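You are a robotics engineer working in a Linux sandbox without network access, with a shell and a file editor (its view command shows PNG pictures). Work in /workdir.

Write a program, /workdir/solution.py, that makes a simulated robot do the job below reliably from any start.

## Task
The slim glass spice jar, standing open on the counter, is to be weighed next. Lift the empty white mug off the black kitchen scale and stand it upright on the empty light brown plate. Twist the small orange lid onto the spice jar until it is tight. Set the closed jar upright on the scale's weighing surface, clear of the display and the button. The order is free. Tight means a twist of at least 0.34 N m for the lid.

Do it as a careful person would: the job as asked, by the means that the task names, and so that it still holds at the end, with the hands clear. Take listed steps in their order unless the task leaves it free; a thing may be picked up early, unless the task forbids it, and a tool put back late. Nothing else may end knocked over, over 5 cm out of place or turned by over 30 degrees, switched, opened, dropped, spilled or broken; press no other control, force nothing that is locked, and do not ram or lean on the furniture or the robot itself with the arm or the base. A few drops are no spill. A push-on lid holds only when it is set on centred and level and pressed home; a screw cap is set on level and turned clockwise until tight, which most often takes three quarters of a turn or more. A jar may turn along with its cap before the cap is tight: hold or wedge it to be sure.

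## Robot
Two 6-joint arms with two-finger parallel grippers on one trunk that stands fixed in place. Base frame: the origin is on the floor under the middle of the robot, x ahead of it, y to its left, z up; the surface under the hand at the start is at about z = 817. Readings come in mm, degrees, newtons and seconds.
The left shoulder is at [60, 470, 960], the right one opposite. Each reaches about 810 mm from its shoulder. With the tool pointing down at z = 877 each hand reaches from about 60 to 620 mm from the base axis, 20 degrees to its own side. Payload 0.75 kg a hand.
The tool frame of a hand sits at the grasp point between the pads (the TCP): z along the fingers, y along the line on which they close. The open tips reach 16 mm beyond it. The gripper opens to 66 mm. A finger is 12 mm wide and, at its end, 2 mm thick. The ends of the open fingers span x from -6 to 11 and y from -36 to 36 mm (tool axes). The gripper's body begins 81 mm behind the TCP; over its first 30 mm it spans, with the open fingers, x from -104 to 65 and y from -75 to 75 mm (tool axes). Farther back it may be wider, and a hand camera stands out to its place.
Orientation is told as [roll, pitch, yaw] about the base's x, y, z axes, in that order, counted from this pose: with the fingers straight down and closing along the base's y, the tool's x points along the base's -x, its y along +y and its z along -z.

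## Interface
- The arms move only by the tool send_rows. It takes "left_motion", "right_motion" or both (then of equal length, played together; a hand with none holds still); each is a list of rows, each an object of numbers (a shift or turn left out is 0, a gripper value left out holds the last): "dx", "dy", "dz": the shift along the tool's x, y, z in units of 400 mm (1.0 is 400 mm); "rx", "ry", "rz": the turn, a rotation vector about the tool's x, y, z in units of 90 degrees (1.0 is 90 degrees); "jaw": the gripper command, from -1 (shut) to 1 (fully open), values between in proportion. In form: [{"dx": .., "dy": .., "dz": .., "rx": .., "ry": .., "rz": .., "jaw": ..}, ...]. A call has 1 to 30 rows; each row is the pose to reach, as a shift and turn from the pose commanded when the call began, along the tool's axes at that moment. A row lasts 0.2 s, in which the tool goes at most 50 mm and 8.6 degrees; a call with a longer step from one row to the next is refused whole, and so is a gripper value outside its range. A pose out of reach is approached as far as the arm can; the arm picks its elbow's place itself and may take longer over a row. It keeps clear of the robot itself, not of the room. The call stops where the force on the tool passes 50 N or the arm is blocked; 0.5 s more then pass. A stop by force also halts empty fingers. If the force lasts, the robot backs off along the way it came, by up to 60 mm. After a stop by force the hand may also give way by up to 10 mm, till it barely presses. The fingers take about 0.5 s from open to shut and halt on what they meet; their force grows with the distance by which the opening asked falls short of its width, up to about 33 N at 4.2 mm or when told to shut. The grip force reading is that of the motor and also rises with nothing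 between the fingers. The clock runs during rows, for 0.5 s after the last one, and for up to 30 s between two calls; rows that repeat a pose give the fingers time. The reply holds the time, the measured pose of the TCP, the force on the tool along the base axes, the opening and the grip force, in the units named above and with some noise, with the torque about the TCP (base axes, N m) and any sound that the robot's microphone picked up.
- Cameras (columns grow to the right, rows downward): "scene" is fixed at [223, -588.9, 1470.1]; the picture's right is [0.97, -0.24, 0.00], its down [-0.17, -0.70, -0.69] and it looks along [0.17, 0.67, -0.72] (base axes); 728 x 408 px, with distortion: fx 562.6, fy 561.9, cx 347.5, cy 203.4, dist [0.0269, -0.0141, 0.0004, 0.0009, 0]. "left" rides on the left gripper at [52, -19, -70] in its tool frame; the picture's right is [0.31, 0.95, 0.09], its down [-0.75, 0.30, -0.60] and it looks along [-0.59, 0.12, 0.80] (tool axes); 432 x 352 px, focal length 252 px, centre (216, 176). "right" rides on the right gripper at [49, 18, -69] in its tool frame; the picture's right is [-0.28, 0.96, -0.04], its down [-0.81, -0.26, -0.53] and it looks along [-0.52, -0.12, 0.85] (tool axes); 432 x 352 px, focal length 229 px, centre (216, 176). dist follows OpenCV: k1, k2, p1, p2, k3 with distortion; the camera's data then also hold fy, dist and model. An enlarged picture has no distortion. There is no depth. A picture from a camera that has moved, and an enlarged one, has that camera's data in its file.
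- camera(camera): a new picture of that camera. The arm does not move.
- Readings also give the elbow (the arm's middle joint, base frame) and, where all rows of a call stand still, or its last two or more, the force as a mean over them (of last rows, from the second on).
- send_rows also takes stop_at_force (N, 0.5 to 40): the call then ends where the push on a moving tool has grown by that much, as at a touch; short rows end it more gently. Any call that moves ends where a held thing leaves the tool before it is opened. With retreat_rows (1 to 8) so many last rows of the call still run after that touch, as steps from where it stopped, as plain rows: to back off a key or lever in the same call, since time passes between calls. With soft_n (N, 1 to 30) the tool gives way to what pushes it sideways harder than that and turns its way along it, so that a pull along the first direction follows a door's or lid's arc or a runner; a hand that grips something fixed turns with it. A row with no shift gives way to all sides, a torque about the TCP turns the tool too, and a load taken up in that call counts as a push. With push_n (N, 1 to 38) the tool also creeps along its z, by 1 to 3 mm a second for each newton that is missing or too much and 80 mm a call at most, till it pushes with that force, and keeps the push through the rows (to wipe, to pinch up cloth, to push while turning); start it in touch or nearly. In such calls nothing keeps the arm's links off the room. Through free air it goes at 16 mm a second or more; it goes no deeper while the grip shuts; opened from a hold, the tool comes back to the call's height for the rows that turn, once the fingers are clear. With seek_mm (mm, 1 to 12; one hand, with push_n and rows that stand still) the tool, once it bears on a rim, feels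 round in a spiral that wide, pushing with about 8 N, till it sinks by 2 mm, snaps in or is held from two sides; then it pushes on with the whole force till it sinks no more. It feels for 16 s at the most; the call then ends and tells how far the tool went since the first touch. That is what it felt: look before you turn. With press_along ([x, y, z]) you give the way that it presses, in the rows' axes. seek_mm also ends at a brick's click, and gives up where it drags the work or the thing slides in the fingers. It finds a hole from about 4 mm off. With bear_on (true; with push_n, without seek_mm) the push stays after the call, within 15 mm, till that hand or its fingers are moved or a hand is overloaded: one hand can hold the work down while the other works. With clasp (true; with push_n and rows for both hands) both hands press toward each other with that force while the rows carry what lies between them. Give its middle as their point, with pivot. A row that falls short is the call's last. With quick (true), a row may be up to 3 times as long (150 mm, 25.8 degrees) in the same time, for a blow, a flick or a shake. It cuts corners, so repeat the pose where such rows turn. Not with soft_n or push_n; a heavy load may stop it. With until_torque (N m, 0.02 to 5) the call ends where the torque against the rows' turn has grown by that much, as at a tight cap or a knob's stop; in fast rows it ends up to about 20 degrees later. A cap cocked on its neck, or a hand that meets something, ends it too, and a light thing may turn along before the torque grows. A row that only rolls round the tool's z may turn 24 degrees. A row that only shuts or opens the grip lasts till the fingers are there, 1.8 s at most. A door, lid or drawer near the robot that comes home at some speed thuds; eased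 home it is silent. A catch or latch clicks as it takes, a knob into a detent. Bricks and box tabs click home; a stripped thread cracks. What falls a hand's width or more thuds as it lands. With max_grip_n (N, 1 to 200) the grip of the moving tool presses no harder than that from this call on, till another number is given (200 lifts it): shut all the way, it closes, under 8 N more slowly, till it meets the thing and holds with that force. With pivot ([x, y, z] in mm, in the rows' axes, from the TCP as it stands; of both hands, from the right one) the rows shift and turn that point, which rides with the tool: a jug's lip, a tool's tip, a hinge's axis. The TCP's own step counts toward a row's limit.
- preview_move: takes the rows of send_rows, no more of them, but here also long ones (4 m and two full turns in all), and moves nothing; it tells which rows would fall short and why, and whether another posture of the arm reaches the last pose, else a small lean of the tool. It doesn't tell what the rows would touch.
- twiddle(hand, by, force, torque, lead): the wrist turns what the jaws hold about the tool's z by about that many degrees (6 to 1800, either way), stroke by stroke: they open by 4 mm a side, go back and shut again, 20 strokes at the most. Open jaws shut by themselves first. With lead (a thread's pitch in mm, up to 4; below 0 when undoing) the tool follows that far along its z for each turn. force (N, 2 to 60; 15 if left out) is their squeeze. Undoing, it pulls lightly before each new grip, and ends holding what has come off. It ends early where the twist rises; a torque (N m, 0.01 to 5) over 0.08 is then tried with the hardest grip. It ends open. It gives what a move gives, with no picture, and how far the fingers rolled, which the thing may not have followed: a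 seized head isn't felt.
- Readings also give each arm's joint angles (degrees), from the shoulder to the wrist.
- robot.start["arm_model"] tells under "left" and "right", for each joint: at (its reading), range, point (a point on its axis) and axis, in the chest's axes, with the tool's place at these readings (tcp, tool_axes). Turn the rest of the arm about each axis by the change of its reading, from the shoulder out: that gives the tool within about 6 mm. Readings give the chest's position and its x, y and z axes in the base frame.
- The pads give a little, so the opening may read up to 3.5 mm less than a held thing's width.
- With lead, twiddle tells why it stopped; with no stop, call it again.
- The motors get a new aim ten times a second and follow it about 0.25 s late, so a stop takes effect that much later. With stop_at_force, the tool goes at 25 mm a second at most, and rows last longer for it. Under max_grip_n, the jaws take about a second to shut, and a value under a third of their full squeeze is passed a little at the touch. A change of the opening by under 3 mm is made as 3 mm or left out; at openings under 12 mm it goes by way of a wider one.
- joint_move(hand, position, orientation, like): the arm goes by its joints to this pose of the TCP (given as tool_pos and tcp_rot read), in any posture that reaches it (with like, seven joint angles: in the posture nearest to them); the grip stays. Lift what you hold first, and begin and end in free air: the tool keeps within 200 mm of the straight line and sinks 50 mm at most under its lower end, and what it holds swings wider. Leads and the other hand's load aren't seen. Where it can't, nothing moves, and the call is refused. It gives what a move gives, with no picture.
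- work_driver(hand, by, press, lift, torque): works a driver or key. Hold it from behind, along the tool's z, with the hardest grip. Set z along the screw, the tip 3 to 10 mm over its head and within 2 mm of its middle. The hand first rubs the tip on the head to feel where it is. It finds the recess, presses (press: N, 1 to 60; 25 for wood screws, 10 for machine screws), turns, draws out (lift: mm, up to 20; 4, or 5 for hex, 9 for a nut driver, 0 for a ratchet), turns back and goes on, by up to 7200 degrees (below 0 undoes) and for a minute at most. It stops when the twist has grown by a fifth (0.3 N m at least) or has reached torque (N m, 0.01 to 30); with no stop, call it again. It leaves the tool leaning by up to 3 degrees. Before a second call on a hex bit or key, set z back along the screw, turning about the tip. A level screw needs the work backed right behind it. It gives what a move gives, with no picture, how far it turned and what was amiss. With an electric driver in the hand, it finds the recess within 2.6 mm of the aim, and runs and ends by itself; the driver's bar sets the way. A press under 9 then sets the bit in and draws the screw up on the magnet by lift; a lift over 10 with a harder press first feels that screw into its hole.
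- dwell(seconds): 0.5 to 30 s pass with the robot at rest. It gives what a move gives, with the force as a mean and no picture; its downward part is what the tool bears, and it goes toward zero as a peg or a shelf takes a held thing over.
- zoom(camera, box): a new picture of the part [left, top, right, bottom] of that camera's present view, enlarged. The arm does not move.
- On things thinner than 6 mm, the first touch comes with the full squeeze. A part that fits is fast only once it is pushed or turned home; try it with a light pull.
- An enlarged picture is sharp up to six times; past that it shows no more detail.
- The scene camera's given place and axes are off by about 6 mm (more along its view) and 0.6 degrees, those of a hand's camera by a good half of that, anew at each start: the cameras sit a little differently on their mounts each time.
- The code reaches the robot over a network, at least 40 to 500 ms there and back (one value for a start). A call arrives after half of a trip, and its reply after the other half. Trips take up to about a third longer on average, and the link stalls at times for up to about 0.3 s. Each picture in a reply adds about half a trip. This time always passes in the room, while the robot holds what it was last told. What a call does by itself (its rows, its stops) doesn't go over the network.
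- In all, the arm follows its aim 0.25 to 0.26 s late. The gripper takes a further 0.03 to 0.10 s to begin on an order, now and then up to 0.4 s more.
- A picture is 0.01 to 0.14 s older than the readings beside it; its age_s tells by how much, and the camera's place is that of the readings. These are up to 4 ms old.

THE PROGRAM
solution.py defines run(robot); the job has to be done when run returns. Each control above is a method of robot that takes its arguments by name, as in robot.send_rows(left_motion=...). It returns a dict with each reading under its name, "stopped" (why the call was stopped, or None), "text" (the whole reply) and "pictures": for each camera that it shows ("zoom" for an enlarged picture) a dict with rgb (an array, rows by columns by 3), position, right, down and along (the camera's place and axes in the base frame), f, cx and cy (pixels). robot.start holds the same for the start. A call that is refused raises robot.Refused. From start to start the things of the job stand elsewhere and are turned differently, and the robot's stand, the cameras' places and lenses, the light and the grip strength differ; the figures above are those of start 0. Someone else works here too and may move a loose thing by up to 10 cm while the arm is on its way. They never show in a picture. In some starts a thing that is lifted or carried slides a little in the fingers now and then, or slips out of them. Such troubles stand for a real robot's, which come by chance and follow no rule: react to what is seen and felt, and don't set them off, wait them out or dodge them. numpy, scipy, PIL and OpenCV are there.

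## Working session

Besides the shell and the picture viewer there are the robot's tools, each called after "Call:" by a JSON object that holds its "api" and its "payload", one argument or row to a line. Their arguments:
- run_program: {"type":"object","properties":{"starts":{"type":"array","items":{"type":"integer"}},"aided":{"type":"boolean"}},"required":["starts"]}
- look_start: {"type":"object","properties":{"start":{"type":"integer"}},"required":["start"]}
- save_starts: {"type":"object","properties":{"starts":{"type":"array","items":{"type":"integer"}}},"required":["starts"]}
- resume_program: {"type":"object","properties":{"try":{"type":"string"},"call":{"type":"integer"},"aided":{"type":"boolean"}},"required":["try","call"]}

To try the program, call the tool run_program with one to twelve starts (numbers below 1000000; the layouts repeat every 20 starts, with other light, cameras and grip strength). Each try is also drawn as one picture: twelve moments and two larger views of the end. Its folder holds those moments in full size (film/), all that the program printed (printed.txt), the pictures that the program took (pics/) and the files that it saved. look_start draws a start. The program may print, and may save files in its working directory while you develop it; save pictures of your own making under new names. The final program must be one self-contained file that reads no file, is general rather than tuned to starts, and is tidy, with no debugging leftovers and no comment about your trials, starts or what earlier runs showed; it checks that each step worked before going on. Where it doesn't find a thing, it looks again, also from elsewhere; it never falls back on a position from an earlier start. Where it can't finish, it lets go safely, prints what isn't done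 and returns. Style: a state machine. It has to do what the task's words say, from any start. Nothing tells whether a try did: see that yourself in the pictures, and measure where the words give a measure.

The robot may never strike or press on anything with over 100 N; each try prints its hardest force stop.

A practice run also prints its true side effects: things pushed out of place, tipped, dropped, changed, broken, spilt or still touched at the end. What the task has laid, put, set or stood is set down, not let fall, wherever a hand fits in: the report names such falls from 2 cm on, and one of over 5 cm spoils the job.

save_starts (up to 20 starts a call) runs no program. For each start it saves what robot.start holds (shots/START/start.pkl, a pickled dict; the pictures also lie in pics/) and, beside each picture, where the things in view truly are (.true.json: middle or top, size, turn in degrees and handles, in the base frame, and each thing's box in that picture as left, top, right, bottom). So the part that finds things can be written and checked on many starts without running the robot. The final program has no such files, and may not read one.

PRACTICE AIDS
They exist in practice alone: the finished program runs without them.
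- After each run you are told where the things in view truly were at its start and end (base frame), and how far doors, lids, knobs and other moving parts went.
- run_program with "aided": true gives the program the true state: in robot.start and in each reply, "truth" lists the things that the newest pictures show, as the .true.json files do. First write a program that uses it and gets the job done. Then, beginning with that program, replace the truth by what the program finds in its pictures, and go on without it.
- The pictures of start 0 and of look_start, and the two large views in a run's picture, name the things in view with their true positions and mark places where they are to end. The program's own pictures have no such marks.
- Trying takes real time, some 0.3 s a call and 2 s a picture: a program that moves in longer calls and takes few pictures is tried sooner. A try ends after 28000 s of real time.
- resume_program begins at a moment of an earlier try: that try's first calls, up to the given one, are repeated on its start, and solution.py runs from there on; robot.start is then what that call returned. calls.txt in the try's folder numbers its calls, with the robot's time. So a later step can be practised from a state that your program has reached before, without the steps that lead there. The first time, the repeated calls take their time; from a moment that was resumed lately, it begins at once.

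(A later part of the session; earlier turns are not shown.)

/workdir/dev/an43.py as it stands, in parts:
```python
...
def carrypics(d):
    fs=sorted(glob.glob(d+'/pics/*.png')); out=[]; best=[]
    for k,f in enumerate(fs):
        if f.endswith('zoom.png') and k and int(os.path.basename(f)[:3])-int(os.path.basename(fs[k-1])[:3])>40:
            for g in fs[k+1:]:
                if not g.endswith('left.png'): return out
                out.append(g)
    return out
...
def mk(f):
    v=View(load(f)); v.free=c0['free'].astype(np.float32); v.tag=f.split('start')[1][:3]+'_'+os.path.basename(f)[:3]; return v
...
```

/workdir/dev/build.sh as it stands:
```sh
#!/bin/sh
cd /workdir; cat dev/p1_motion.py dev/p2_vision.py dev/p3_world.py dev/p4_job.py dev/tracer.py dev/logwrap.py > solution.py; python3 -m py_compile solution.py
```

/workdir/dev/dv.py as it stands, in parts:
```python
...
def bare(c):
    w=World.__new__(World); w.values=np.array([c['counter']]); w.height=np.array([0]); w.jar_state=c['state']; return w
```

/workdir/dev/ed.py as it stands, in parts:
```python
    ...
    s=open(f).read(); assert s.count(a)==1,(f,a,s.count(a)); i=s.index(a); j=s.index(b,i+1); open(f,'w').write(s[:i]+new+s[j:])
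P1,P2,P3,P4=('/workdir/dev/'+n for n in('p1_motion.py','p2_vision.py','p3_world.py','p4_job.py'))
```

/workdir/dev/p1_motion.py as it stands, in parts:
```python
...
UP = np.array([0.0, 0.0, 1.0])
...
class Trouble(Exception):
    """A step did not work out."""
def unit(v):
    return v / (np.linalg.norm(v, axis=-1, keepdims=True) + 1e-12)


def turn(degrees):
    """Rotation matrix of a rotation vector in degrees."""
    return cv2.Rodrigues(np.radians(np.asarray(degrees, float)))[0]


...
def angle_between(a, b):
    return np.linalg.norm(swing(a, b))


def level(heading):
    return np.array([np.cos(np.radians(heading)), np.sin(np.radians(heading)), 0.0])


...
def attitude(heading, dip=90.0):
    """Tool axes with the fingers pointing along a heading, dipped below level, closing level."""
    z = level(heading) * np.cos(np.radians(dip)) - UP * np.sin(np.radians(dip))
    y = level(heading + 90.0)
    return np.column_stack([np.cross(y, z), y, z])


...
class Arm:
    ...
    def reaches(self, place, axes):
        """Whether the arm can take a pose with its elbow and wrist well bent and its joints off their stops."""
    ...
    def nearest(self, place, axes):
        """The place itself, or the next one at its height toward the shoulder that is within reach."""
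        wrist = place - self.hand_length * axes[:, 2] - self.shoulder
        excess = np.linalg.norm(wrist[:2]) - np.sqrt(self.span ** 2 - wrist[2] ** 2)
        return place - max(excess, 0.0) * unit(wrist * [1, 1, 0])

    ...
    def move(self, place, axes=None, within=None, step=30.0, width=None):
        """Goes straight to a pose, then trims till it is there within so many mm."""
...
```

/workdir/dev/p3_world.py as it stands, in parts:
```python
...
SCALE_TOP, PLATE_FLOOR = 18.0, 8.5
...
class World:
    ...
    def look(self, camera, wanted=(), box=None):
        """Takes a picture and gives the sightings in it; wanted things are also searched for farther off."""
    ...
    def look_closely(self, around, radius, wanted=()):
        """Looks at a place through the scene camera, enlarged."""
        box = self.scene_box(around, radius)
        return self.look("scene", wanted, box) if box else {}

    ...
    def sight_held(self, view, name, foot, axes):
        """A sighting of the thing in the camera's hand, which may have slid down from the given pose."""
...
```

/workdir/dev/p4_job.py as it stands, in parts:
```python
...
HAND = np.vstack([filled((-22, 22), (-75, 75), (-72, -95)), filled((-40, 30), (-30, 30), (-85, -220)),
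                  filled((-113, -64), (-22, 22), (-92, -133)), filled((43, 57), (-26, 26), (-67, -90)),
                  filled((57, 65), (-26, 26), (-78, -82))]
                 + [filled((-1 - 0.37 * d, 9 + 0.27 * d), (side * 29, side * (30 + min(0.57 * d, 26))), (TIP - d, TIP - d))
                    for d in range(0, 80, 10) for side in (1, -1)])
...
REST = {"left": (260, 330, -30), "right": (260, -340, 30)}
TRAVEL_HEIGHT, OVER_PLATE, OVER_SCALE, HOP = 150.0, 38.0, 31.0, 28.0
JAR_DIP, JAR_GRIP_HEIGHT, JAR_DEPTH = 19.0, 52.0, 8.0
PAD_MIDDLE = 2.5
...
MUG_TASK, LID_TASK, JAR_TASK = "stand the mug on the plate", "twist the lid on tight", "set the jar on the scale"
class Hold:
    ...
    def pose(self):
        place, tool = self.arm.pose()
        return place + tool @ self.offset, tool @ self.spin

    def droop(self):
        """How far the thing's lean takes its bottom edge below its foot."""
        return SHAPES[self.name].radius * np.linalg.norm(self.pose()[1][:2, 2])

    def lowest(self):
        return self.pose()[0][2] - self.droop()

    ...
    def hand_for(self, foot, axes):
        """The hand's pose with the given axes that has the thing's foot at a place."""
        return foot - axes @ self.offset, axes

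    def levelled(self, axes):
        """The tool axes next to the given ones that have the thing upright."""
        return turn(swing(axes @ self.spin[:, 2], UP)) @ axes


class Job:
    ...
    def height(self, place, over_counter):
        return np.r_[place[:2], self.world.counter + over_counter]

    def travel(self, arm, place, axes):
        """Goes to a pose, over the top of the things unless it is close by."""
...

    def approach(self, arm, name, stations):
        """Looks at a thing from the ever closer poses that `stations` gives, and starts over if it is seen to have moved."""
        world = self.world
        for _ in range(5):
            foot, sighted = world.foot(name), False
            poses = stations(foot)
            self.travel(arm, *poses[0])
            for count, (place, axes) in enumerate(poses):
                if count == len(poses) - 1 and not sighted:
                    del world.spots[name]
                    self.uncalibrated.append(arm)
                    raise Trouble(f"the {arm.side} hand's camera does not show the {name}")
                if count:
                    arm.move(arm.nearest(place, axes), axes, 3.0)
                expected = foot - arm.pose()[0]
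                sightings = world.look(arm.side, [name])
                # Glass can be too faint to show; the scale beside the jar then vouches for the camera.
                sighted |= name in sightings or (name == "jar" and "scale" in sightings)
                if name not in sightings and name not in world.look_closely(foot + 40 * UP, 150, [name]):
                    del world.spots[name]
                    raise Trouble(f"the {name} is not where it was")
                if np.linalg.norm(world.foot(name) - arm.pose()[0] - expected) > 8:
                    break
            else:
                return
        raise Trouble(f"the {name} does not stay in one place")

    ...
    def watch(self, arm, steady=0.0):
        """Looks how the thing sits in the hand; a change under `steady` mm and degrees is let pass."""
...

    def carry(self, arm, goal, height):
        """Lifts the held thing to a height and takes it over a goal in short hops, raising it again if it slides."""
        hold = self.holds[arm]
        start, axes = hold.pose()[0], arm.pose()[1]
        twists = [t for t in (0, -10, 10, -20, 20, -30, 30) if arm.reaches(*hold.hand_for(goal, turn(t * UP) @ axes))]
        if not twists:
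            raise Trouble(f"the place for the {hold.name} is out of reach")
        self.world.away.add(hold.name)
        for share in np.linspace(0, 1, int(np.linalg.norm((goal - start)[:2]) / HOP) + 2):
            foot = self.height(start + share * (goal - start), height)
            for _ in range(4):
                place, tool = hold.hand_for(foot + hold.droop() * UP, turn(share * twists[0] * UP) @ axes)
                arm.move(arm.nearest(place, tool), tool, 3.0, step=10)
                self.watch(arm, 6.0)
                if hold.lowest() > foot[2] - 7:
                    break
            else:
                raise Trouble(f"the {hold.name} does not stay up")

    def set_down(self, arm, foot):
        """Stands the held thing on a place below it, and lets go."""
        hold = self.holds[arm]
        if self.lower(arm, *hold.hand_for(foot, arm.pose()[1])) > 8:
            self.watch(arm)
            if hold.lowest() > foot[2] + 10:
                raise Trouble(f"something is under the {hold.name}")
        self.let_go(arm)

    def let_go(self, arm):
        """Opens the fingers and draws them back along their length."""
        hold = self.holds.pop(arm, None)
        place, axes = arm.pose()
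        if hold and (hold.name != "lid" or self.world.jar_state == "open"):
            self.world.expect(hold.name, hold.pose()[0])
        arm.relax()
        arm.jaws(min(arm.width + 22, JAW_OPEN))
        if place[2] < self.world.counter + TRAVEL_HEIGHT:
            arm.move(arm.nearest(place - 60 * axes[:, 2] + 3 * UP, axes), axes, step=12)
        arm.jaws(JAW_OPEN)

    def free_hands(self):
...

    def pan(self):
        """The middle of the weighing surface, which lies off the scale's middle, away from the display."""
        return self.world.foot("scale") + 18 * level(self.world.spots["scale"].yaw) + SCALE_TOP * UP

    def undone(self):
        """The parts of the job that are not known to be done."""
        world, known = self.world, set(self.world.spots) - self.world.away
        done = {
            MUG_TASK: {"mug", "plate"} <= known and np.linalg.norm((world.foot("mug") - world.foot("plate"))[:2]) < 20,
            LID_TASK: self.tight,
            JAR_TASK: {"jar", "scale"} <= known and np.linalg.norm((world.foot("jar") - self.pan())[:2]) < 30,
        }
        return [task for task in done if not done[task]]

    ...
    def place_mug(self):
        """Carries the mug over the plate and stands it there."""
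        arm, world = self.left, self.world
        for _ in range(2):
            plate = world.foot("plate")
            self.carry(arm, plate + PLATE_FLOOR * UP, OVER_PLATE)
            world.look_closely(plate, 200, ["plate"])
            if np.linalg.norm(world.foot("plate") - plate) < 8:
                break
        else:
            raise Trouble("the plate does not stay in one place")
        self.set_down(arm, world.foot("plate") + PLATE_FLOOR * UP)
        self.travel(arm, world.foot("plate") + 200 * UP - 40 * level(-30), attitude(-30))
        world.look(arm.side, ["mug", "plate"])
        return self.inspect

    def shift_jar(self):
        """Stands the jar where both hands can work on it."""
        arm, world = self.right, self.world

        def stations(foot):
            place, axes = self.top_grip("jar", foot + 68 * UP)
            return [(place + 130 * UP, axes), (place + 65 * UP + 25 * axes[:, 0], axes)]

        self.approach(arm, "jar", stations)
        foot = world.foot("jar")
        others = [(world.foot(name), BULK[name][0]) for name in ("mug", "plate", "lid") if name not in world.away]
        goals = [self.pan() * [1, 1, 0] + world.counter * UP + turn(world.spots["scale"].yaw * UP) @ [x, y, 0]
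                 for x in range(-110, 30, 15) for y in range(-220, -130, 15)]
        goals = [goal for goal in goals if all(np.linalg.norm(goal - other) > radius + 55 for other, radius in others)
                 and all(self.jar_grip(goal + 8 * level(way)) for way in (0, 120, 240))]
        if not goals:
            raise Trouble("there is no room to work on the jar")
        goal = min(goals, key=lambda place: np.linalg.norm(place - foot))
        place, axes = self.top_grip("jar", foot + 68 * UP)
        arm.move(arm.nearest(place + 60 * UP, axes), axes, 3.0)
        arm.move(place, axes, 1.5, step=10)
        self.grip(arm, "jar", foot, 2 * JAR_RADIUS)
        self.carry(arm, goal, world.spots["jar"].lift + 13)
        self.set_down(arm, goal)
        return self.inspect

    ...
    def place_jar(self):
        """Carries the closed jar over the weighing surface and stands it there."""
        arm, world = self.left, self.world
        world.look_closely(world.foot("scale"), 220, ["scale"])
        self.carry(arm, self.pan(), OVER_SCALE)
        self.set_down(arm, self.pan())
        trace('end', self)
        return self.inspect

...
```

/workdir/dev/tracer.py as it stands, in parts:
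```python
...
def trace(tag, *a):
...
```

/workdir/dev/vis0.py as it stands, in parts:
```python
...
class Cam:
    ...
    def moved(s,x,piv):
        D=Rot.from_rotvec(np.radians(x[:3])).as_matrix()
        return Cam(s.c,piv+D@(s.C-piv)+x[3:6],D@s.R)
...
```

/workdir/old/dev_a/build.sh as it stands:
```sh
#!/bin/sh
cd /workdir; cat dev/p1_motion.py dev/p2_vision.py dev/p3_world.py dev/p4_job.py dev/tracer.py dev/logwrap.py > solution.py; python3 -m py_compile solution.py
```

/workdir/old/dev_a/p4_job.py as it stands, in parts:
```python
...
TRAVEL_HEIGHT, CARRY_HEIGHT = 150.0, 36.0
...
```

View /workdir/tmp/v.png

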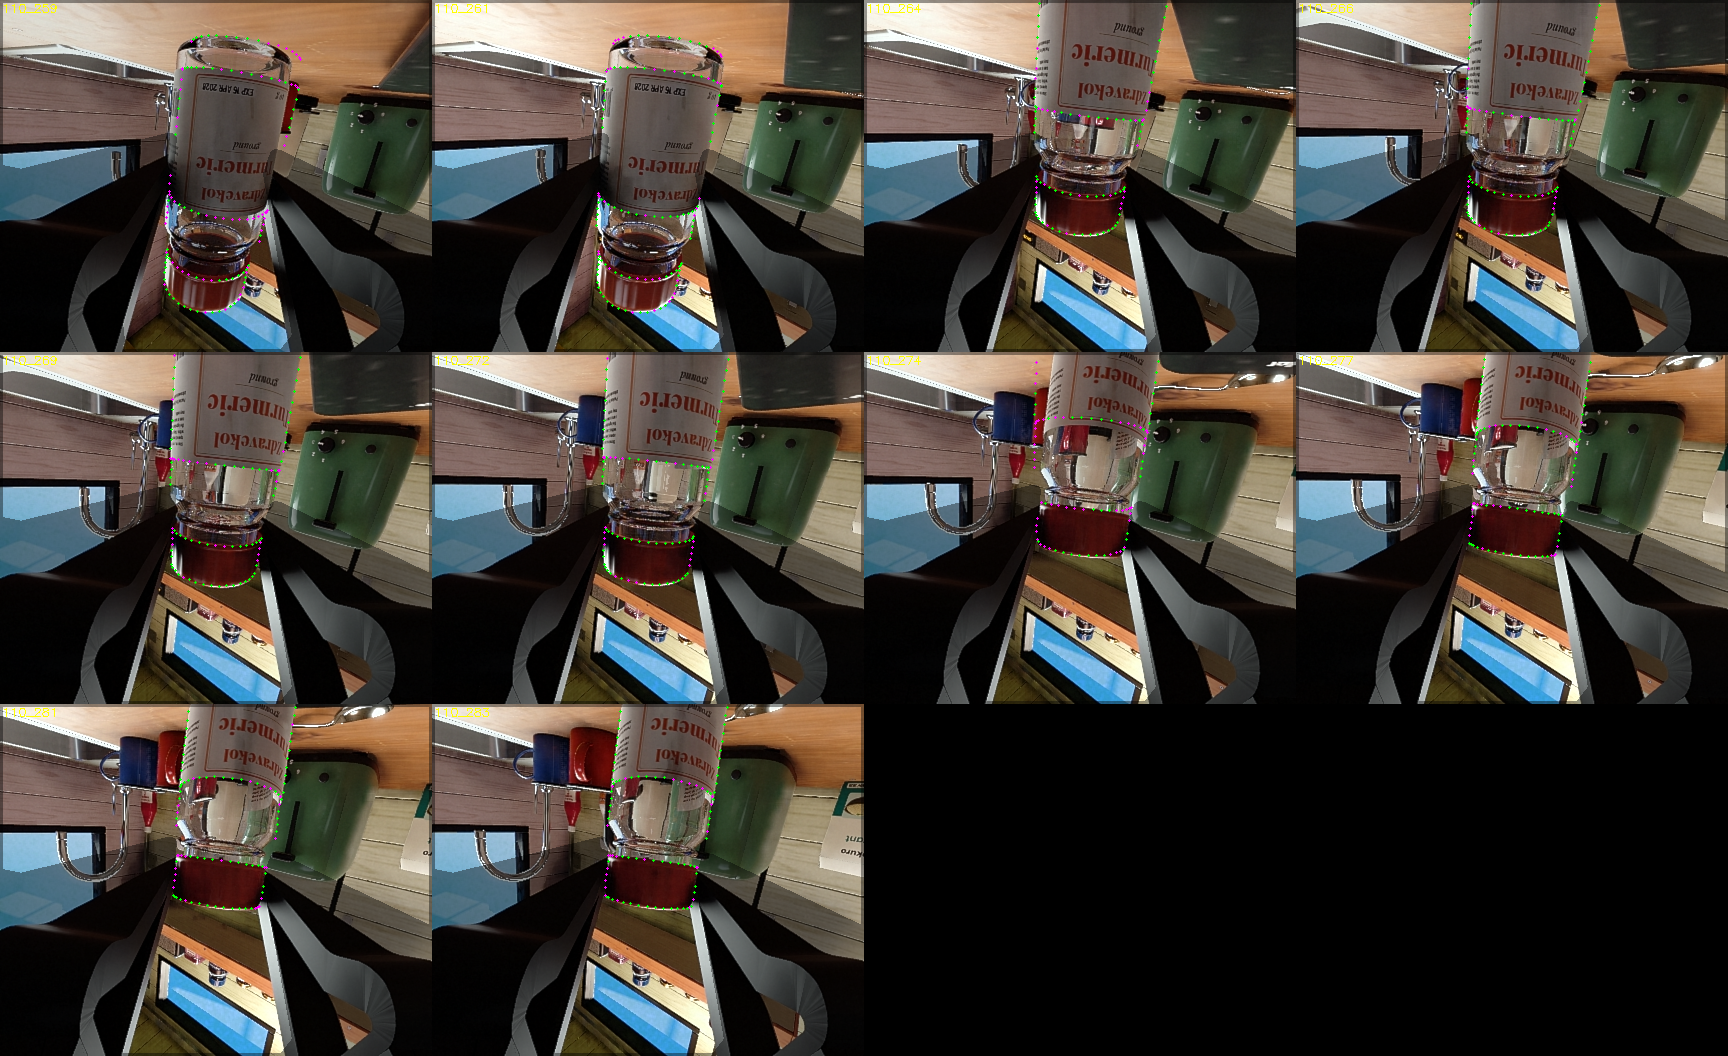

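```bash
cd /workdir/dev; export OMP_NUM_THREADS=1; cat > /tmp/a.py <<'E'
from an43 import *
d='../runs/026_start110'
rel=ref
ims=[]
for k,f in enumerate([d+'/pics/114_left.png']+carrypics(d)):
    v=mk(f); w=bare(dict(counter=820,state='closed' if k else 'open'))
    foot,axes=v.eye+v.axes@rel[0],v.axes@rel[1]
    for _ in range(3):
        s=w.sight_held(v,'jar',foot,axes)
        if s: foot,axes=s.foot,s.axes
    rel=((foot-v.eye)@v.axes,v.axes.T@axes)
    print(v.tag,'eye',v.eye,'foot',foot,'axis',(axes[:,2]*57.3)[:2],'q %.2f'%s.quality if s else None)
    im=cv2.resize((v.rgb[:130,150:,::-1]**.7*255).astype(np.uint8),None,fx=2,fy=2,interpolation=cv2.INTER_CUBIC); cv2.putText(im,v.tag,(2,12),0,.5,(0,255,255),1); ims.append(im)
while len(ims)%3: ims.append(ims[0]*0)
cv2.imwrite('/workdir/tmp/v.png',np.vstack([np.hstack(ims[i:i+3]) for i in range(0,len(ims),3)]))
E
PYTHONPATH=. python3 /tmp/a.py
```

```text
Traceback (most recent call last):
  File "/tmp/a.py", line 1, in <module>
    from an43 import *
  File "/workdir/dev/an43.py", line 2, in <module>
    from dv import *
  File "/workdir/dev/dv.py", line 3, in <module>
    exec(open('/workdir/dev/p1_motion.py').read()+open('/workdir/dev/p2_vision.py').read()+open(__import__('os').environ.get('P3','/workdir/dev/p3_world.py')).read())
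    ~~~~^^^^^^^^^^^^^^^^^^^^^^^^^^^^^^^^^^^^^^^^^^^^^^^^^^^^^^^^^^^^^^^^^^^^^^^^^^^^^^^^^^^^^^^^^^^^^^^^^^^^^^^^^^^^^^^^^^^^^^^^^^^^^^^^^^^^^^^^^^^^^^^^^^^^^^^^^^^^^^
  File "<string>", line 16, in <module>
ModuleNotFoundError: No module named 'cv2'
```

View /workdir/tmp/v.png

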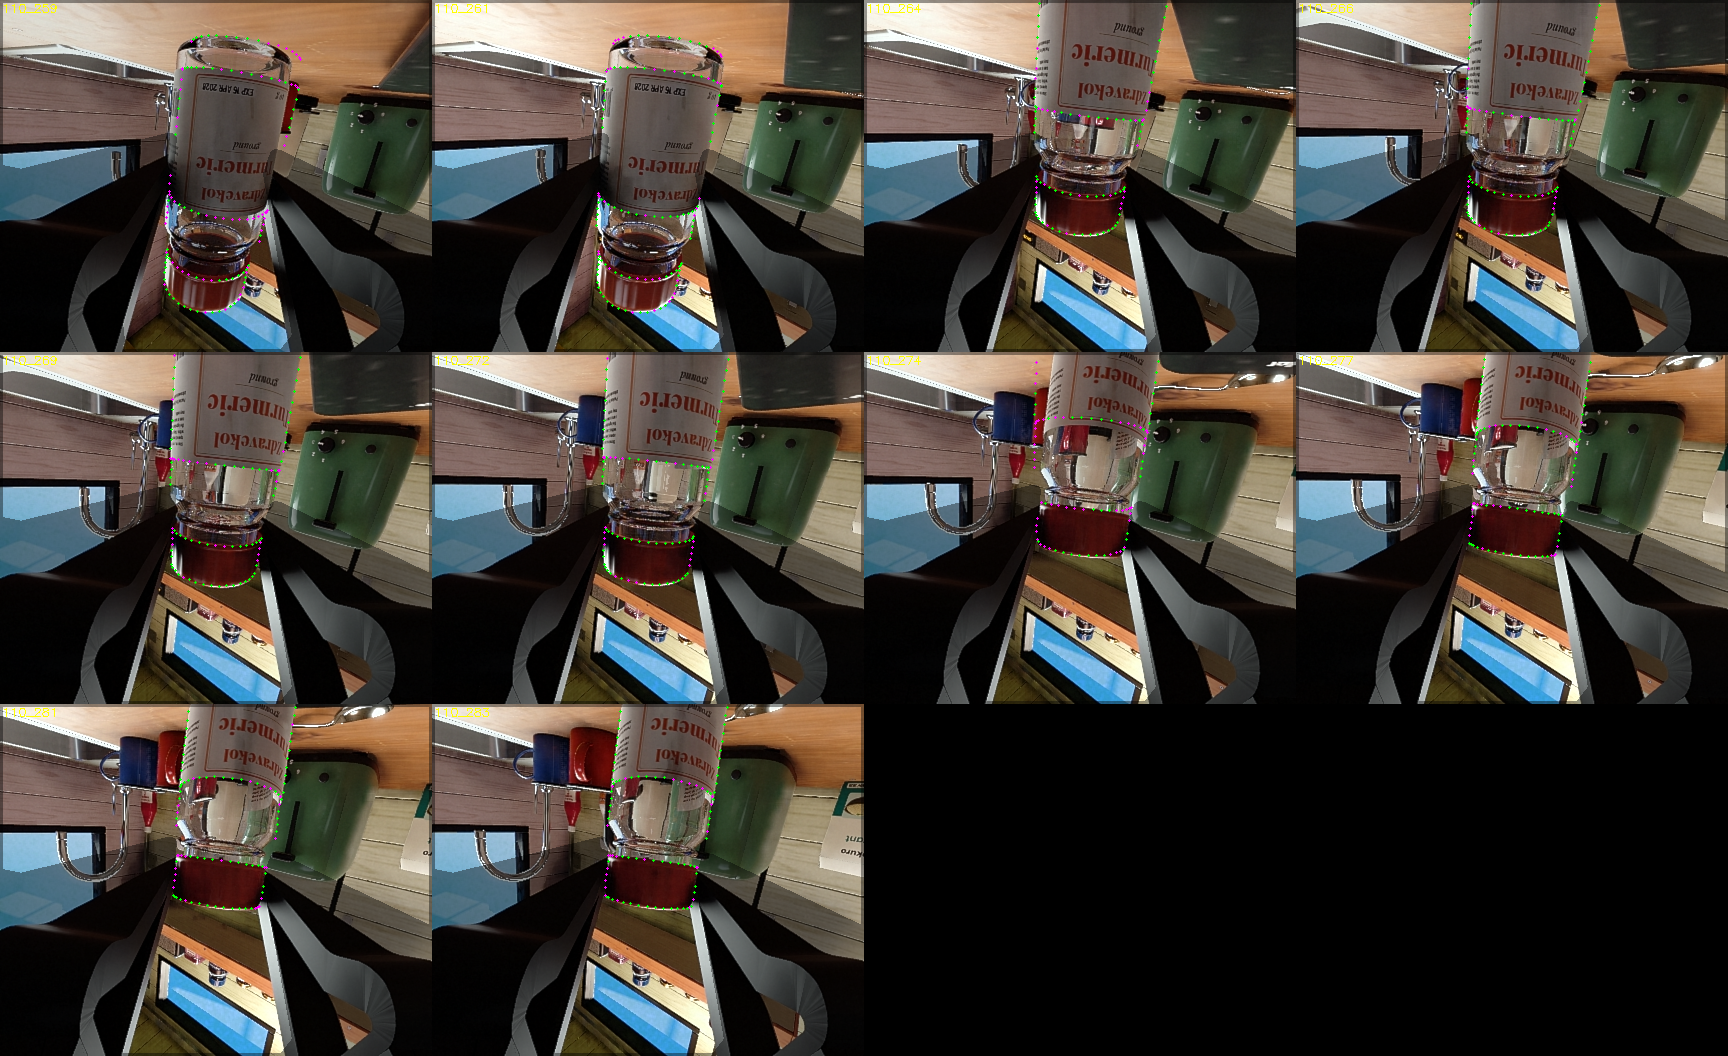

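```bash
cd /workdir/dev; export OMP_NUM_THREADS=1; cp /tmp/a.py an44.py; python3 an44.py
```

```text
110_114 eye [253.5 -17.6 843.1] foot [338.8 -63.1 817.8] axis [3.5 0.5] q 0.65
110_259 eye [251.8 -18.8 874.8] foot [336.5 -65.5 849.8] axis [2.9 1.6] q 0.63
110_261 eye [261.6   4.3 875.3] foot [346.  -42.6 850.2] axis [3.1 1.8] q 0.65
110_264 eye [275.6  22.  878.2] foot [355.1 -26.8 818.5] axis [6.3 2.3] q 0.64
110_266 eye [283.8  23.4 907.8] foot [363.3 -24.7 847.5] axis [6.3 1.5] q 0.65
110_269 eye [297.1  42.7 908. ] foot [377.6  -6.5 846.9] axis [6.1 2.2] q 0.66
110_272 eye [312.6  62.3 910.8] foot [396.5   9.9 849.6] axis [3.6 4.3] q 0.70
110_274 eye [330.8  85.4 909.4] foot [432.8  26.8 841.6] axis [-7.6  7.8] q 0.60
110_277 eye [330.1  87.9 921.9] foot [432.7  30.3 853.8] axis [-7.7  7.9] q 0.60
110_281 eye [330.4 111.3 922. ] foot [432.7  53.6 854.2] axis [-7.9  7. ] q 0.63
110_283 eye [348.3 133.6 921.4] foot [451.4  76.8 853.7] axis [-8.3  6.9] q 0.65
```

View /workdir/tmp/v.png

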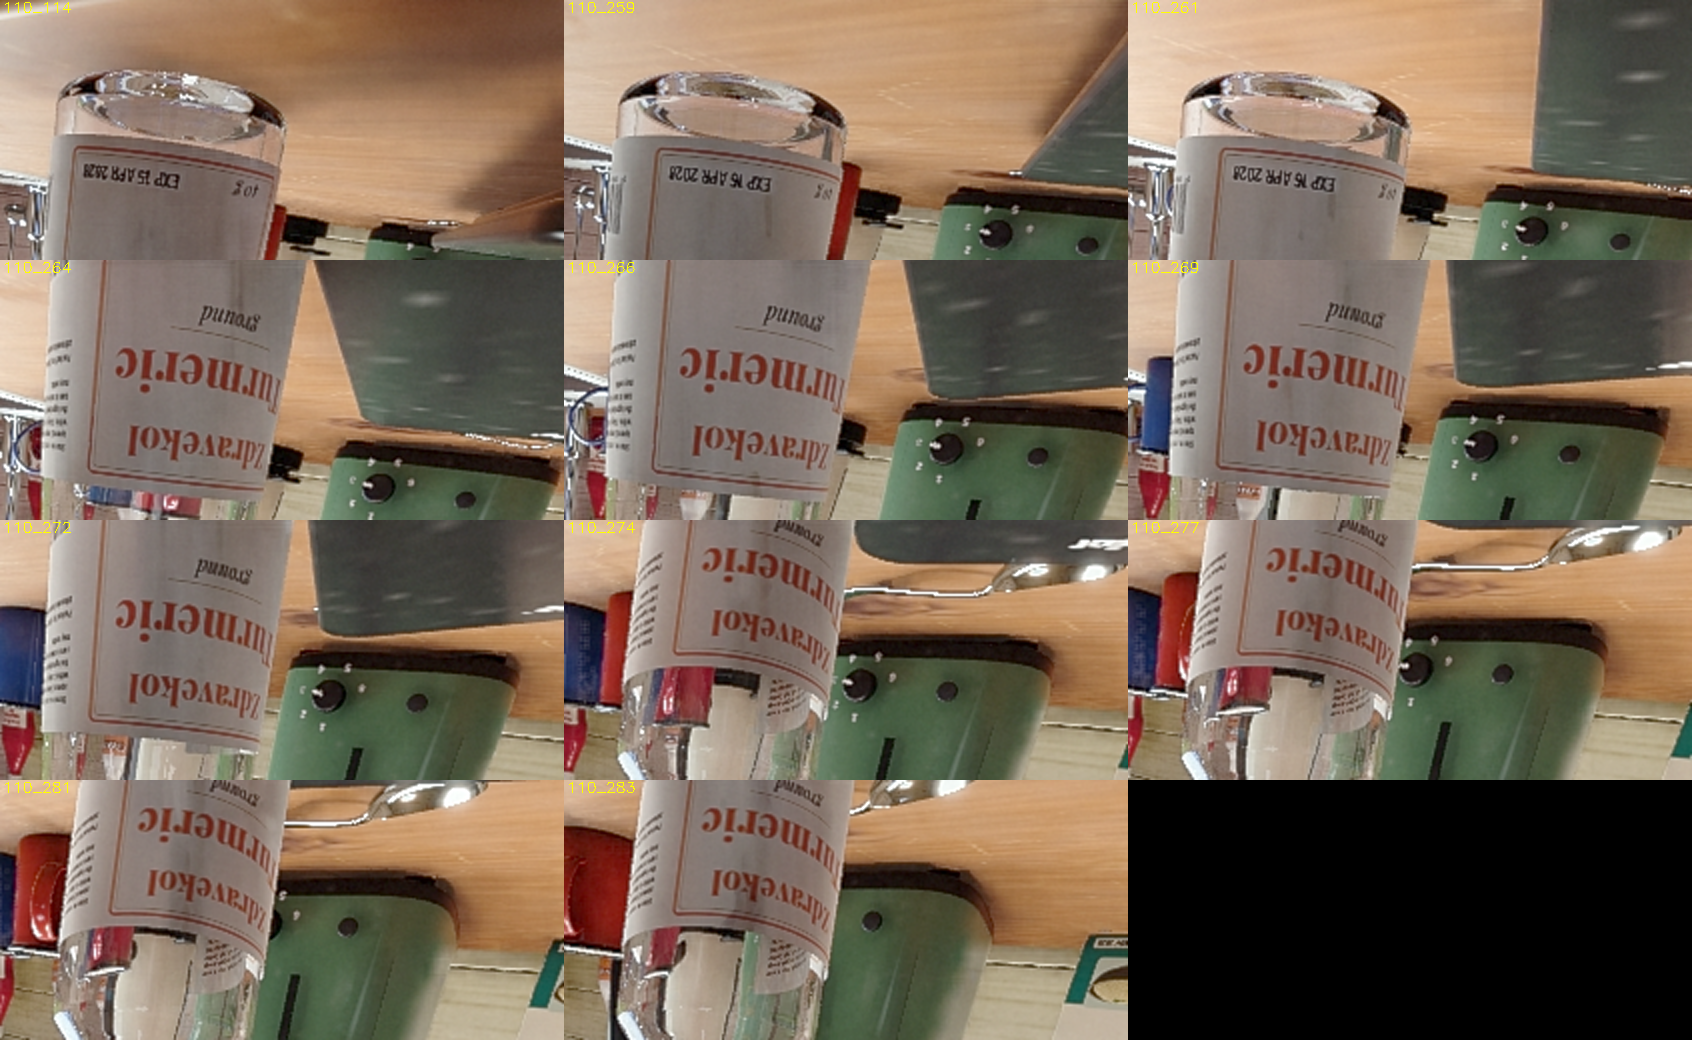

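```bash
cd /workdir/dev; cp p4_job.py /workdir/tmp/p4_before_027.py; cat ed.py; cat > e7.py <<'E'
s=open('p4_job.py').read()
def sub(a,b):
    global s
    assert s.count(a)==1,a
    s=s.replace(a,b)
def between(a,b,new):
    global s
    i=s.index(a); j=s.index(b,i); s=s[:i]+new+s[j:]
between('    def carry(self','    def set_down(self','''    def carry(self, arm, goal, height):
        """Lifts the held thing to a height and takes it over a goal in short hops, raising it again if it slides."""
        hold, axes = self.holds[arm], arm.pose()[1]
        twists = [t for t in (0, -10, 10, -20, 20, -30, 30) if arm.reaches(*hold.hand_for(goal, turn(t * UP) @ axes))]
        if not twists:
            raise Trouble(f"the place for the {hold.name} is out of reach")
        self.world.away.add(hold.name)
        foot, end = self.height(hold.pose()[0], height), self.height(goal, height)
        forward, distance = unit(end - foot), max(np.linalg.norm(end - foot), 1.0)
        for _ in range(int(distance / HOP) + 10):
            to_go = np.linalg.norm(end - foot)
            tool = turn(max(1 - to_go / distance, 0) * twists[0] * UP) @ axes
            arm.move(arm.nearest(*hold.hand_for(foot + hold.droop() * UP, tool)), tool, 3.0, step=10)
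            self.watch(arm, 6.0)
            if hold.lowest() < foot[2] - 7:
                # Hanging lower, it may have run against something, so it draws back as it rises.
                foot = self.height(hold.pose()[0], height) - DRAW_BACK * forward
            elif to_go > 1:
                foot = foot + (end - foot) / np.ceil(to_go / HOP)
            else:
                return
        raise Trouble(f"the {hold.name} does not stay up")

    def carry_over(self, arm, base):
        """Carries the held thing over the plate or the scale, and on if that is seen to have moved."""
        world = self.world
        for _ in range(3):
            goal = self.place_on(base)
            self.carry(arm, goal, CARRY_HEIGHT[base])
            world.look_closely(world.foot(base), 210, [base])
            if np.linalg.norm(self.place_on(base) - goal) < 8:
                return
        raise Trouble(f"the {base} does not stay in one place")

    def straighten(self, arm, foot):
        """Turns a thing that leans in the fingers upright, if the hand can then still stand it on a place."""
        hold, now = self.holds[arm], arm.pose()[1]
        place, axes = hold.hand_for(foot, hold.levelled(now))
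        room = (place + HAND @ axes.T)[:, 2].min() - foot[2]
        if angle_between(hold.pose()[1][:, 2], UP) > 5 and room > 5 and arm.reaches(place, axes):
            arm.move(*hold.hand_for(hold.pose()[0], axes), 3.0, step=10)

''')
sub('''    def approach(self, arm''','''    def look_over(self, arm, base, name):
        """Looks from above at the plate or the scale with the thing just stood on it."""
        self.travel(arm, self.world.foot(base) + 200 * UP - 40 * level(-30), attitude(-30))
        self.world.look(arm.side, [base, name])

    def approach(self, arm''')
sub('''TRAVEL_HEIGHT, OVER_PLATE, OVER_SCALE, HOP = 150.0, 38.0, 31.0, 28.0
''','''CARRY_HEIGHT = {"plate": 38.0, "scale": 31.0}
TRAVEL_HEIGHT, HOP, DRAW_BACK = 150.0, 28.0, 12.0
''')
between('    def pan(self','    def undone(self','''    def place_on(self, base):
        """The middle of the plate, or of the weighing surface, which lies off the scale's middle, away from the display."""
        if base == "plate":
            return self.world.foot("plate") + PLATE_FLOOR * UP
        return self.world.foot("scale") + 18 * level(self.world.spots["scale"].yaw) + SCALE_TOP * UP

    def stands_on(self, name, base, within):
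        known = {name, base} <= set(self.world.spots) - self.world.away
        return known and np.linalg.norm((self.world.foot(name) - self.place_on(base))[:2]) < within

''')
between('        world, known = self.world','        return [task for task','''        done = {MUG_TASK: self.stands_on("mug", "plate", 20), LID_TASK: self.tight,
                JAR_TASK: self.stands_on("jar", "scale", 30)}
''')
between('''        arm, world = self.left, self.world
        for _ in range(2):
            plate''','        return self.inspect','''        self.carry_over(self.left, "plate")
        self.set_down(self.left, self.place_on("plate"))
        self.look_over(self.left, "plate", "mug")
''')
between('''        arm, world = self.left, self.world
        world.look_closely(world.foot("scale"), 220''',"        trace('end'",'''        self.world.look_closely(self.world.foot("scale"), 210, ["scale"])
        self.carry_over(self.left, "scale")
        self.straighten(self.left, self.place_on("scale"))
        self.set_down(self.left, self.place_on("scale"))
        self.look_over(self.left, "scale", "jar")
''')
sub('''[self.pan() * [1, 1, 0] + world.counter * UP + turn''','''[self.height(self.place_on("scale"), 0) + turn''')
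assert 'self.pan()' not in s
open('p4_job.py','w').write(s)
E
python3 e7.py; cd ..; sh dev/build.sh; cat dev/brief.sh
```

```text
def sub(f,a,b):
    s=open(f).read(); assert s.count(a)==1,(f,a,s.count(a)); open(f,'w').write(s.replace(a,b))
def between(f,a,b,new):
    s=open(f).read(); assert s.count(a)==1,(f,a,s.count(a)); i=s.index(a); j=s.index(b,i+1); open(f,'w').write(s[:i]+new+s[j:])
P1,P2,P3,P4=('/workdir/dev/'+n for n in('p1_motion.py','p2_vision.py','p3_world.py','p4_job.py'))
#!/bin/sh
# brief.sh RUN : seating and tightening in short
cd /workdir/runs; for d in $1_start*; do echo "--- $d trims $(wc -l < $d/trim.txt) hovers $(grep -c hover $d/show.txt) rubs $(grep -o ' r1[0-9][0-9]\.' $d/show.txt | wc -l) none $(grep -c NONE $d/show.txt)"; grep -E 'hover|seated|tight t' $d/show.txt | sed 's/turned 0 w [0-9. ]*//; s/lid-jar//; s/  */ /g' | cut -c1-150; done
```

Call:
{"api": "run_program", "payload": {
  "starts": [110,73,76,47],
  "aided": true
}}

```text
start 110: the program ran to its end; ended at 379 s after 279 calls; force stops 0; side effects: none; picture: runs/027_start110/film.png
truly, at the start (base frame, mm): enamel mug middle [451.0, 85.0, 878.0], turned 87.0 degrees; plate top [408.0, 315.0, 829.0], turned -149.0 degrees; spice jar middle [341.0, -67.0, 870.0], turned -127.0 degrees; kitchen scale tare button middle [343.0, 20.0, 839.0], slid to -0.0 (shut 0.0, open 2.0); kitchen scale middle [432.0, 70.0, 829.0], turned -93.0 degrees; plate middle [408.0, 315.0, 832.0], turned -149.0 degrees; teaspoon middle [600.0, 39.0, 827.0], turned 117.0 degrees; lid middle [521.0, -152.0, 829.0], turned 55.0 degrees; toaster cancel button middle [715.0, 40.0, 858.0], slid to -0.0 (shut 0.0, open 2.0); enamel mug middle [639.0, -156.0, 860.0], turned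 154.0 degrees
truly, at the end (base frame, mm): enamel mug middle [413.0, 324.0, 869.0], turned 87.0 degrees; plate top [408.0, 315.0, 829.0], turned -149.0 degrees; spice jar middle [456.0, 65.0, 888.0], turned -140.0 degrees; kitchen scale pan top [450.0, 70.0, 838.0], turned -93.0 degrees; plate middle [408.0, 315.0, 832.0], turned -149.0 degrees; dish brush middle [395.0, -605.0, 840.0], turned 98.0 degrees; lid middle [456.0, 65.0, 933.0], turned 149.0 degrees; kitchen scale middle [432.0, 70.0, 829.0], turned -93.0 degrees; measuring jug middle [595.0, 556.0, 893.0], turned -134.0 degrees; enamel mug middle [653.0, -281.0, 860.0], turned -136.0 degrees
truly, parts that move: kitchen scale tare button slides from 0 (shut) to 2 (open) mm: -0 at the start, -0 to -0 on the way, -0 at the end; toaster cancel button slides from 0 (shut) to 2 (open) mm: -0 at the start, -0 to -0 on the way, -0 at the end; toaster browning dial turns from 0 (shut) to 250 (open) degrees: 100 at the start, 100 to 100 on the way, 100 at the end; utensil drawer slides from 0 (shut) to 380 (open) mm: 0 at the start, 0 to 0 on the way, 0 at the end; kettle switch turns from 0 (shut) to 14 (open) degrees: 0 at the start, 0 to 0 on the way, 0 at the end; timer dial turns from 0 (shut) to 355 (open) degrees: 0 at the start, 0 to 0 on the way, 0 at the end; toaster lever slides from 0 (shut) to 76 (open) mm: -0 at the start, -0 to -0 on the way, -0 at the end; lunch box lid turns from 0 (shut) to 105 (open) degrees: -0 at the start, -0 to -0 on the way, -0 at the end
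The job is done.

start 73: the program ran to its end; ended at 325 s after 206 calls; force stops 0; side effects: none; picture: runs/027_start73/film.png
truly, at the start (base frame, mm): enamel mug middle [466.0, 47.0, 888.0], turned 75.0 degrees; plate top [500.0, 259.0, 839.0], turned 79.0 degrees; spice jar middle [364.0, -116.0, 880.0], turned -159.0 degrees; lid middle [452.0, -133.0, 839.0], turned 92.0 degrees; kitchen scale tare button middle [347.0, 7.0, 849.0], slid to -0.0 (shut 0.0, open 2.0); kitchen scale middle [445.0, 37.0, 839.0], turned -105.0 degrees; plate middle [500.0, 259.0, 842.0], turned 79.0 degrees; enamel mug middle [629.0, -224.0, 870.0], turned 149.0 degrees; teaspoon middle [613.0, -76.0, 837.0], turned 108.0 degrees; enamel mug middle [631.0, -349.0, 870.0], turned -141.0 degrees
truly, at the end (base frame, mm): enamel mug middle [504.0, 268.0, 879.0], turned 78.0 degrees; plate top [500.0, 259.0, 839.0], turned 79.0 degrees; spice jar middle [463.0, 30.0, 898.0], turned -171.0 degrees; kitchen scale pan top [462.0, 32.0, 848.0], turned -105.0 degrees; plate middle [500.0, 259.0, 842.0], turned 79.0 degrees; dish brush middle [353.0, -654.0, 850.0], turned 102.0 degrees; lid middle [463.0, 30.0, 942.0], turned -143.0 degrees; kitchen scale tare button middle [347.0, 7.0, 849.0], slid to -0.0 (shut 0.0, open 2.0); kitchen scale middle [445.0, 37.0, 839.0], turned -105.0 degrees; enamel mug middle [631.0, -349.0, 870.0], turned -141.0 degrees; enamel mug middle [629.0, -224.0, 870.0], turned 149.0 degrees
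truly, parts that move: kitchen scale tare button slides from 0 (shut) to 2 (open) mm: -0 at the start, -0 to -0 on the way, -0 at the end; toaster browning dial turns from 0 (shut) to 250 (open) degrees: 100 at the start, 100 to 100 on the way, 100 at the end; toaster cancel button slides from 0 (shut) to 2 (open) mm: -0 at the start, -0 to -0 on the way, -0 at the end; utensil drawer slides from 0 (shut) to 380 (open) mm: 0 at the start, 0 to 0 on the way, 0 at the end; toaster lever slides from 0 (shut) to 76 (open) mm: -0 at the start, -0 to -0 on the way, -0 at the end; kettle switch turns from 0 (shut) to 14 (open) degrees: 0 at the start, 0 to 0 on the way, 0 at the end; timer dial turns from 0 (shut) to 355 (open) degrees: 0 at the start, 0 to 0 on the way, 0 at the end; right hob knob turns from 0 (shut) to 175 (open) degrees: 0 at the start, 0 to 0 on the way, 0 at the end
The job is done.

start 76: the program ran to its end; ended at 293 s after 196 calls; force stops 0; side effects: none; picture: runs/027_start76/film.png
truly, at the start (base frame, mm): enamel mug middle [448.0, -2.0, 878.0], turned 85.0 degrees; plate top [422.0, 193.0, 829.0], turned -76.0 degrees; spice jar middle [347.0, -152.0, 870.0], turned 86.0 degrees; kitchen scale pan top [447.0, -17.0, 838.0], turned -95.0 degrees; kitchen scale tare button middle [338.0, -63.0, 839.0], slid to -0.0 (shut 0.0, open 2.0); kitchen scale middle [429.0, -16.0, 829.0], turned -95.0 degrees; plate middle [422.0, 193.0, 832.0], turned -76.0 degrees; lid middle [499.0, -267.0, 829.0], turned 64.0 degrees; enamel mug middle [607.0, -289.0, 860.0], turned 146.0 degrees; teaspoon middle [622.0, -124.0, 827.0], turned 93.0 degrees
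truly, at the end (base frame, mm): enamel mug middle [427.0, 207.0, 869.0], turned 84.0 degrees; plate top [422.0, 193.0, 829.0], turned -76.0 degrees; spice jar middle [448.0, -18.0, 888.0], turned 86.0 degrees; kitchen scale pan top [447.0, -17.0, 838.0], turned -95.0 degrees; plate middle [422.0, 193.0, 832.0], turned -76.0 degrees; kitchen scale tare button middle [338.0, -63.0, 839.0], slid to -0.0 (shut 0.0, open 2.0); lid middle [448.0, -18.0, 933.0], turned 165.0 degrees; enamel mug middle [603.0, -414.0, 860.0], turned -144.0 degrees; enamel mug middle [607.0, -289.0, 860.0], turned 146.0 degrees; kitchen scale middle [429.0, -16.0, 829.0], turned -95.0 degrees; dish brush middle [310.0, -737.0, 840.0], turned 89.0 degrees
truly, parts that move: kitchen scale tare button slides from 0 (shut) to 2 (open) mm: -0 at the start, -0 to -0 on the way, -0 at the end; toaster browning dial turns from 0 (shut) to 250 (open) degrees: 100 at the start, 100 to 100 on the way, 100 at the end; toaster cancel button slides from 0 (shut) to 2 (open) mm: -0 at the start, -0 to -0 on the way, -0 at the end; toaster lever slides from 0 (shut) to 76 (open) mm: -0 at the start, -0 to -0 on the way, -0 at the end; kettle switch turns from 0 (shut) to 14 (open) degrees: 0 at the start, 0 to 0 on the way, 0 at the end; utensil drawer slides from 0 (shut) to 380 (open) mm: 0 at the start, 0 to 0 on the way, 0 at the end; timer dial turns from 0 (shut) to 355 (open) degrees: 0 at the start, 0 to 0 on the way, 0 at the end
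The job is done.

start 47: the program ran to its end; ended at 270 s after 204 calls; force stops 0; side effects: none; picture: runs/027_start47/film.png
truly, at the start (base frame, mm): enamel mug middle [462.0, -6.0, 868.0], turned 83.0 degrees; plate top [432.0, 222.0, 819.0], turned -25.0 degrees; spice jar middle [361.0, -141.0, 860.0], turned 149.0 degrees; plate middle [432.0, 222.0, 822.0], turned -25.0 degrees; kitchen scale middle [443.0, -19.0, 819.0], turned -97.0 degrees; kitchen scale tare button middle [351.0, -63.0, 829.0], slid to -0.0 (shut 0.0, open 2.0); lid middle [461.0, -182.0, 819.0], turned 107.0 degrees; teaspoon middle [601.0, -98.0, 817.0], turned 101.0 degrees; enamel mug middle [644.0, -233.0, 850.0], turned 152.0 degrees; toaster cancel button middle [730.0, -41.0, 848.0], slid to -0.0 (shut 0.0, open 2.0)
truly, at the end (base frame, mm): enamel mug middle [438.0, 233.0, 859.0], turned 83.0 degrees; plate top [432.0, 222.0, 819.0], turned -25.0 degrees; spice jar middle [462.0, -23.0, 878.0], turned 149.0 degrees; kitchen scale pan top [460.0, -21.0, 828.0], turned -97.0 degrees; plate middle [432.0, 222.0, 822.0], turned -25.0 degrees; kitchen scale tare button middle [351.0, -63.0, 829.0], slid to -0.0 (shut 0.0, open 2.0); dish brush middle [389.0, -647.0, 830.0], turned 93.0 degrees; lid middle [462.0, -23.0, 922.0], turned 161.0 degrees; kitchen scale middle [443.0, -19.0, 819.0], turned -97.0 degrees; enamel mug middle [653.0, -358.0, 850.0], turned -138.0 degrees; enamel mug middle [644.0, -233.0, 850.0], turned 152.0 degrees
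truly, parts that move: kitchen scale tare button slides from 0 (shut) to 2 (open) mm: -0 at the start, -0 to -0 on the way, -0 at the end; toaster cancel button slides from 0 (shut) to 2 (open) mm: -0 at the start, -0 to -0 on the way, -0 at the end; toaster browning dial turns from 0 (shut) to 250 (open) degrees: 100 at the start, 100 to 100 on the way, 100 at the end; utensil drawer slides from 0 (shut) to 380 (open) mm: 0 at the start, 0 to 0 on the way, 0 at the end; toaster lever slides from 0 (shut) to 76 (open) mm: -0 at the start, -0 to -0 on the way, -0 at the end; kettle switch turns from 0 (shut) to 14 (open) degrees: 0 at the start, 0 to 0 on the way, 0 at the end; timer dial turns from 0 (shut) to 355 (open) degrees: 0 at the start, 0 to 0 on the way, 0 at the end
The job is done.
```

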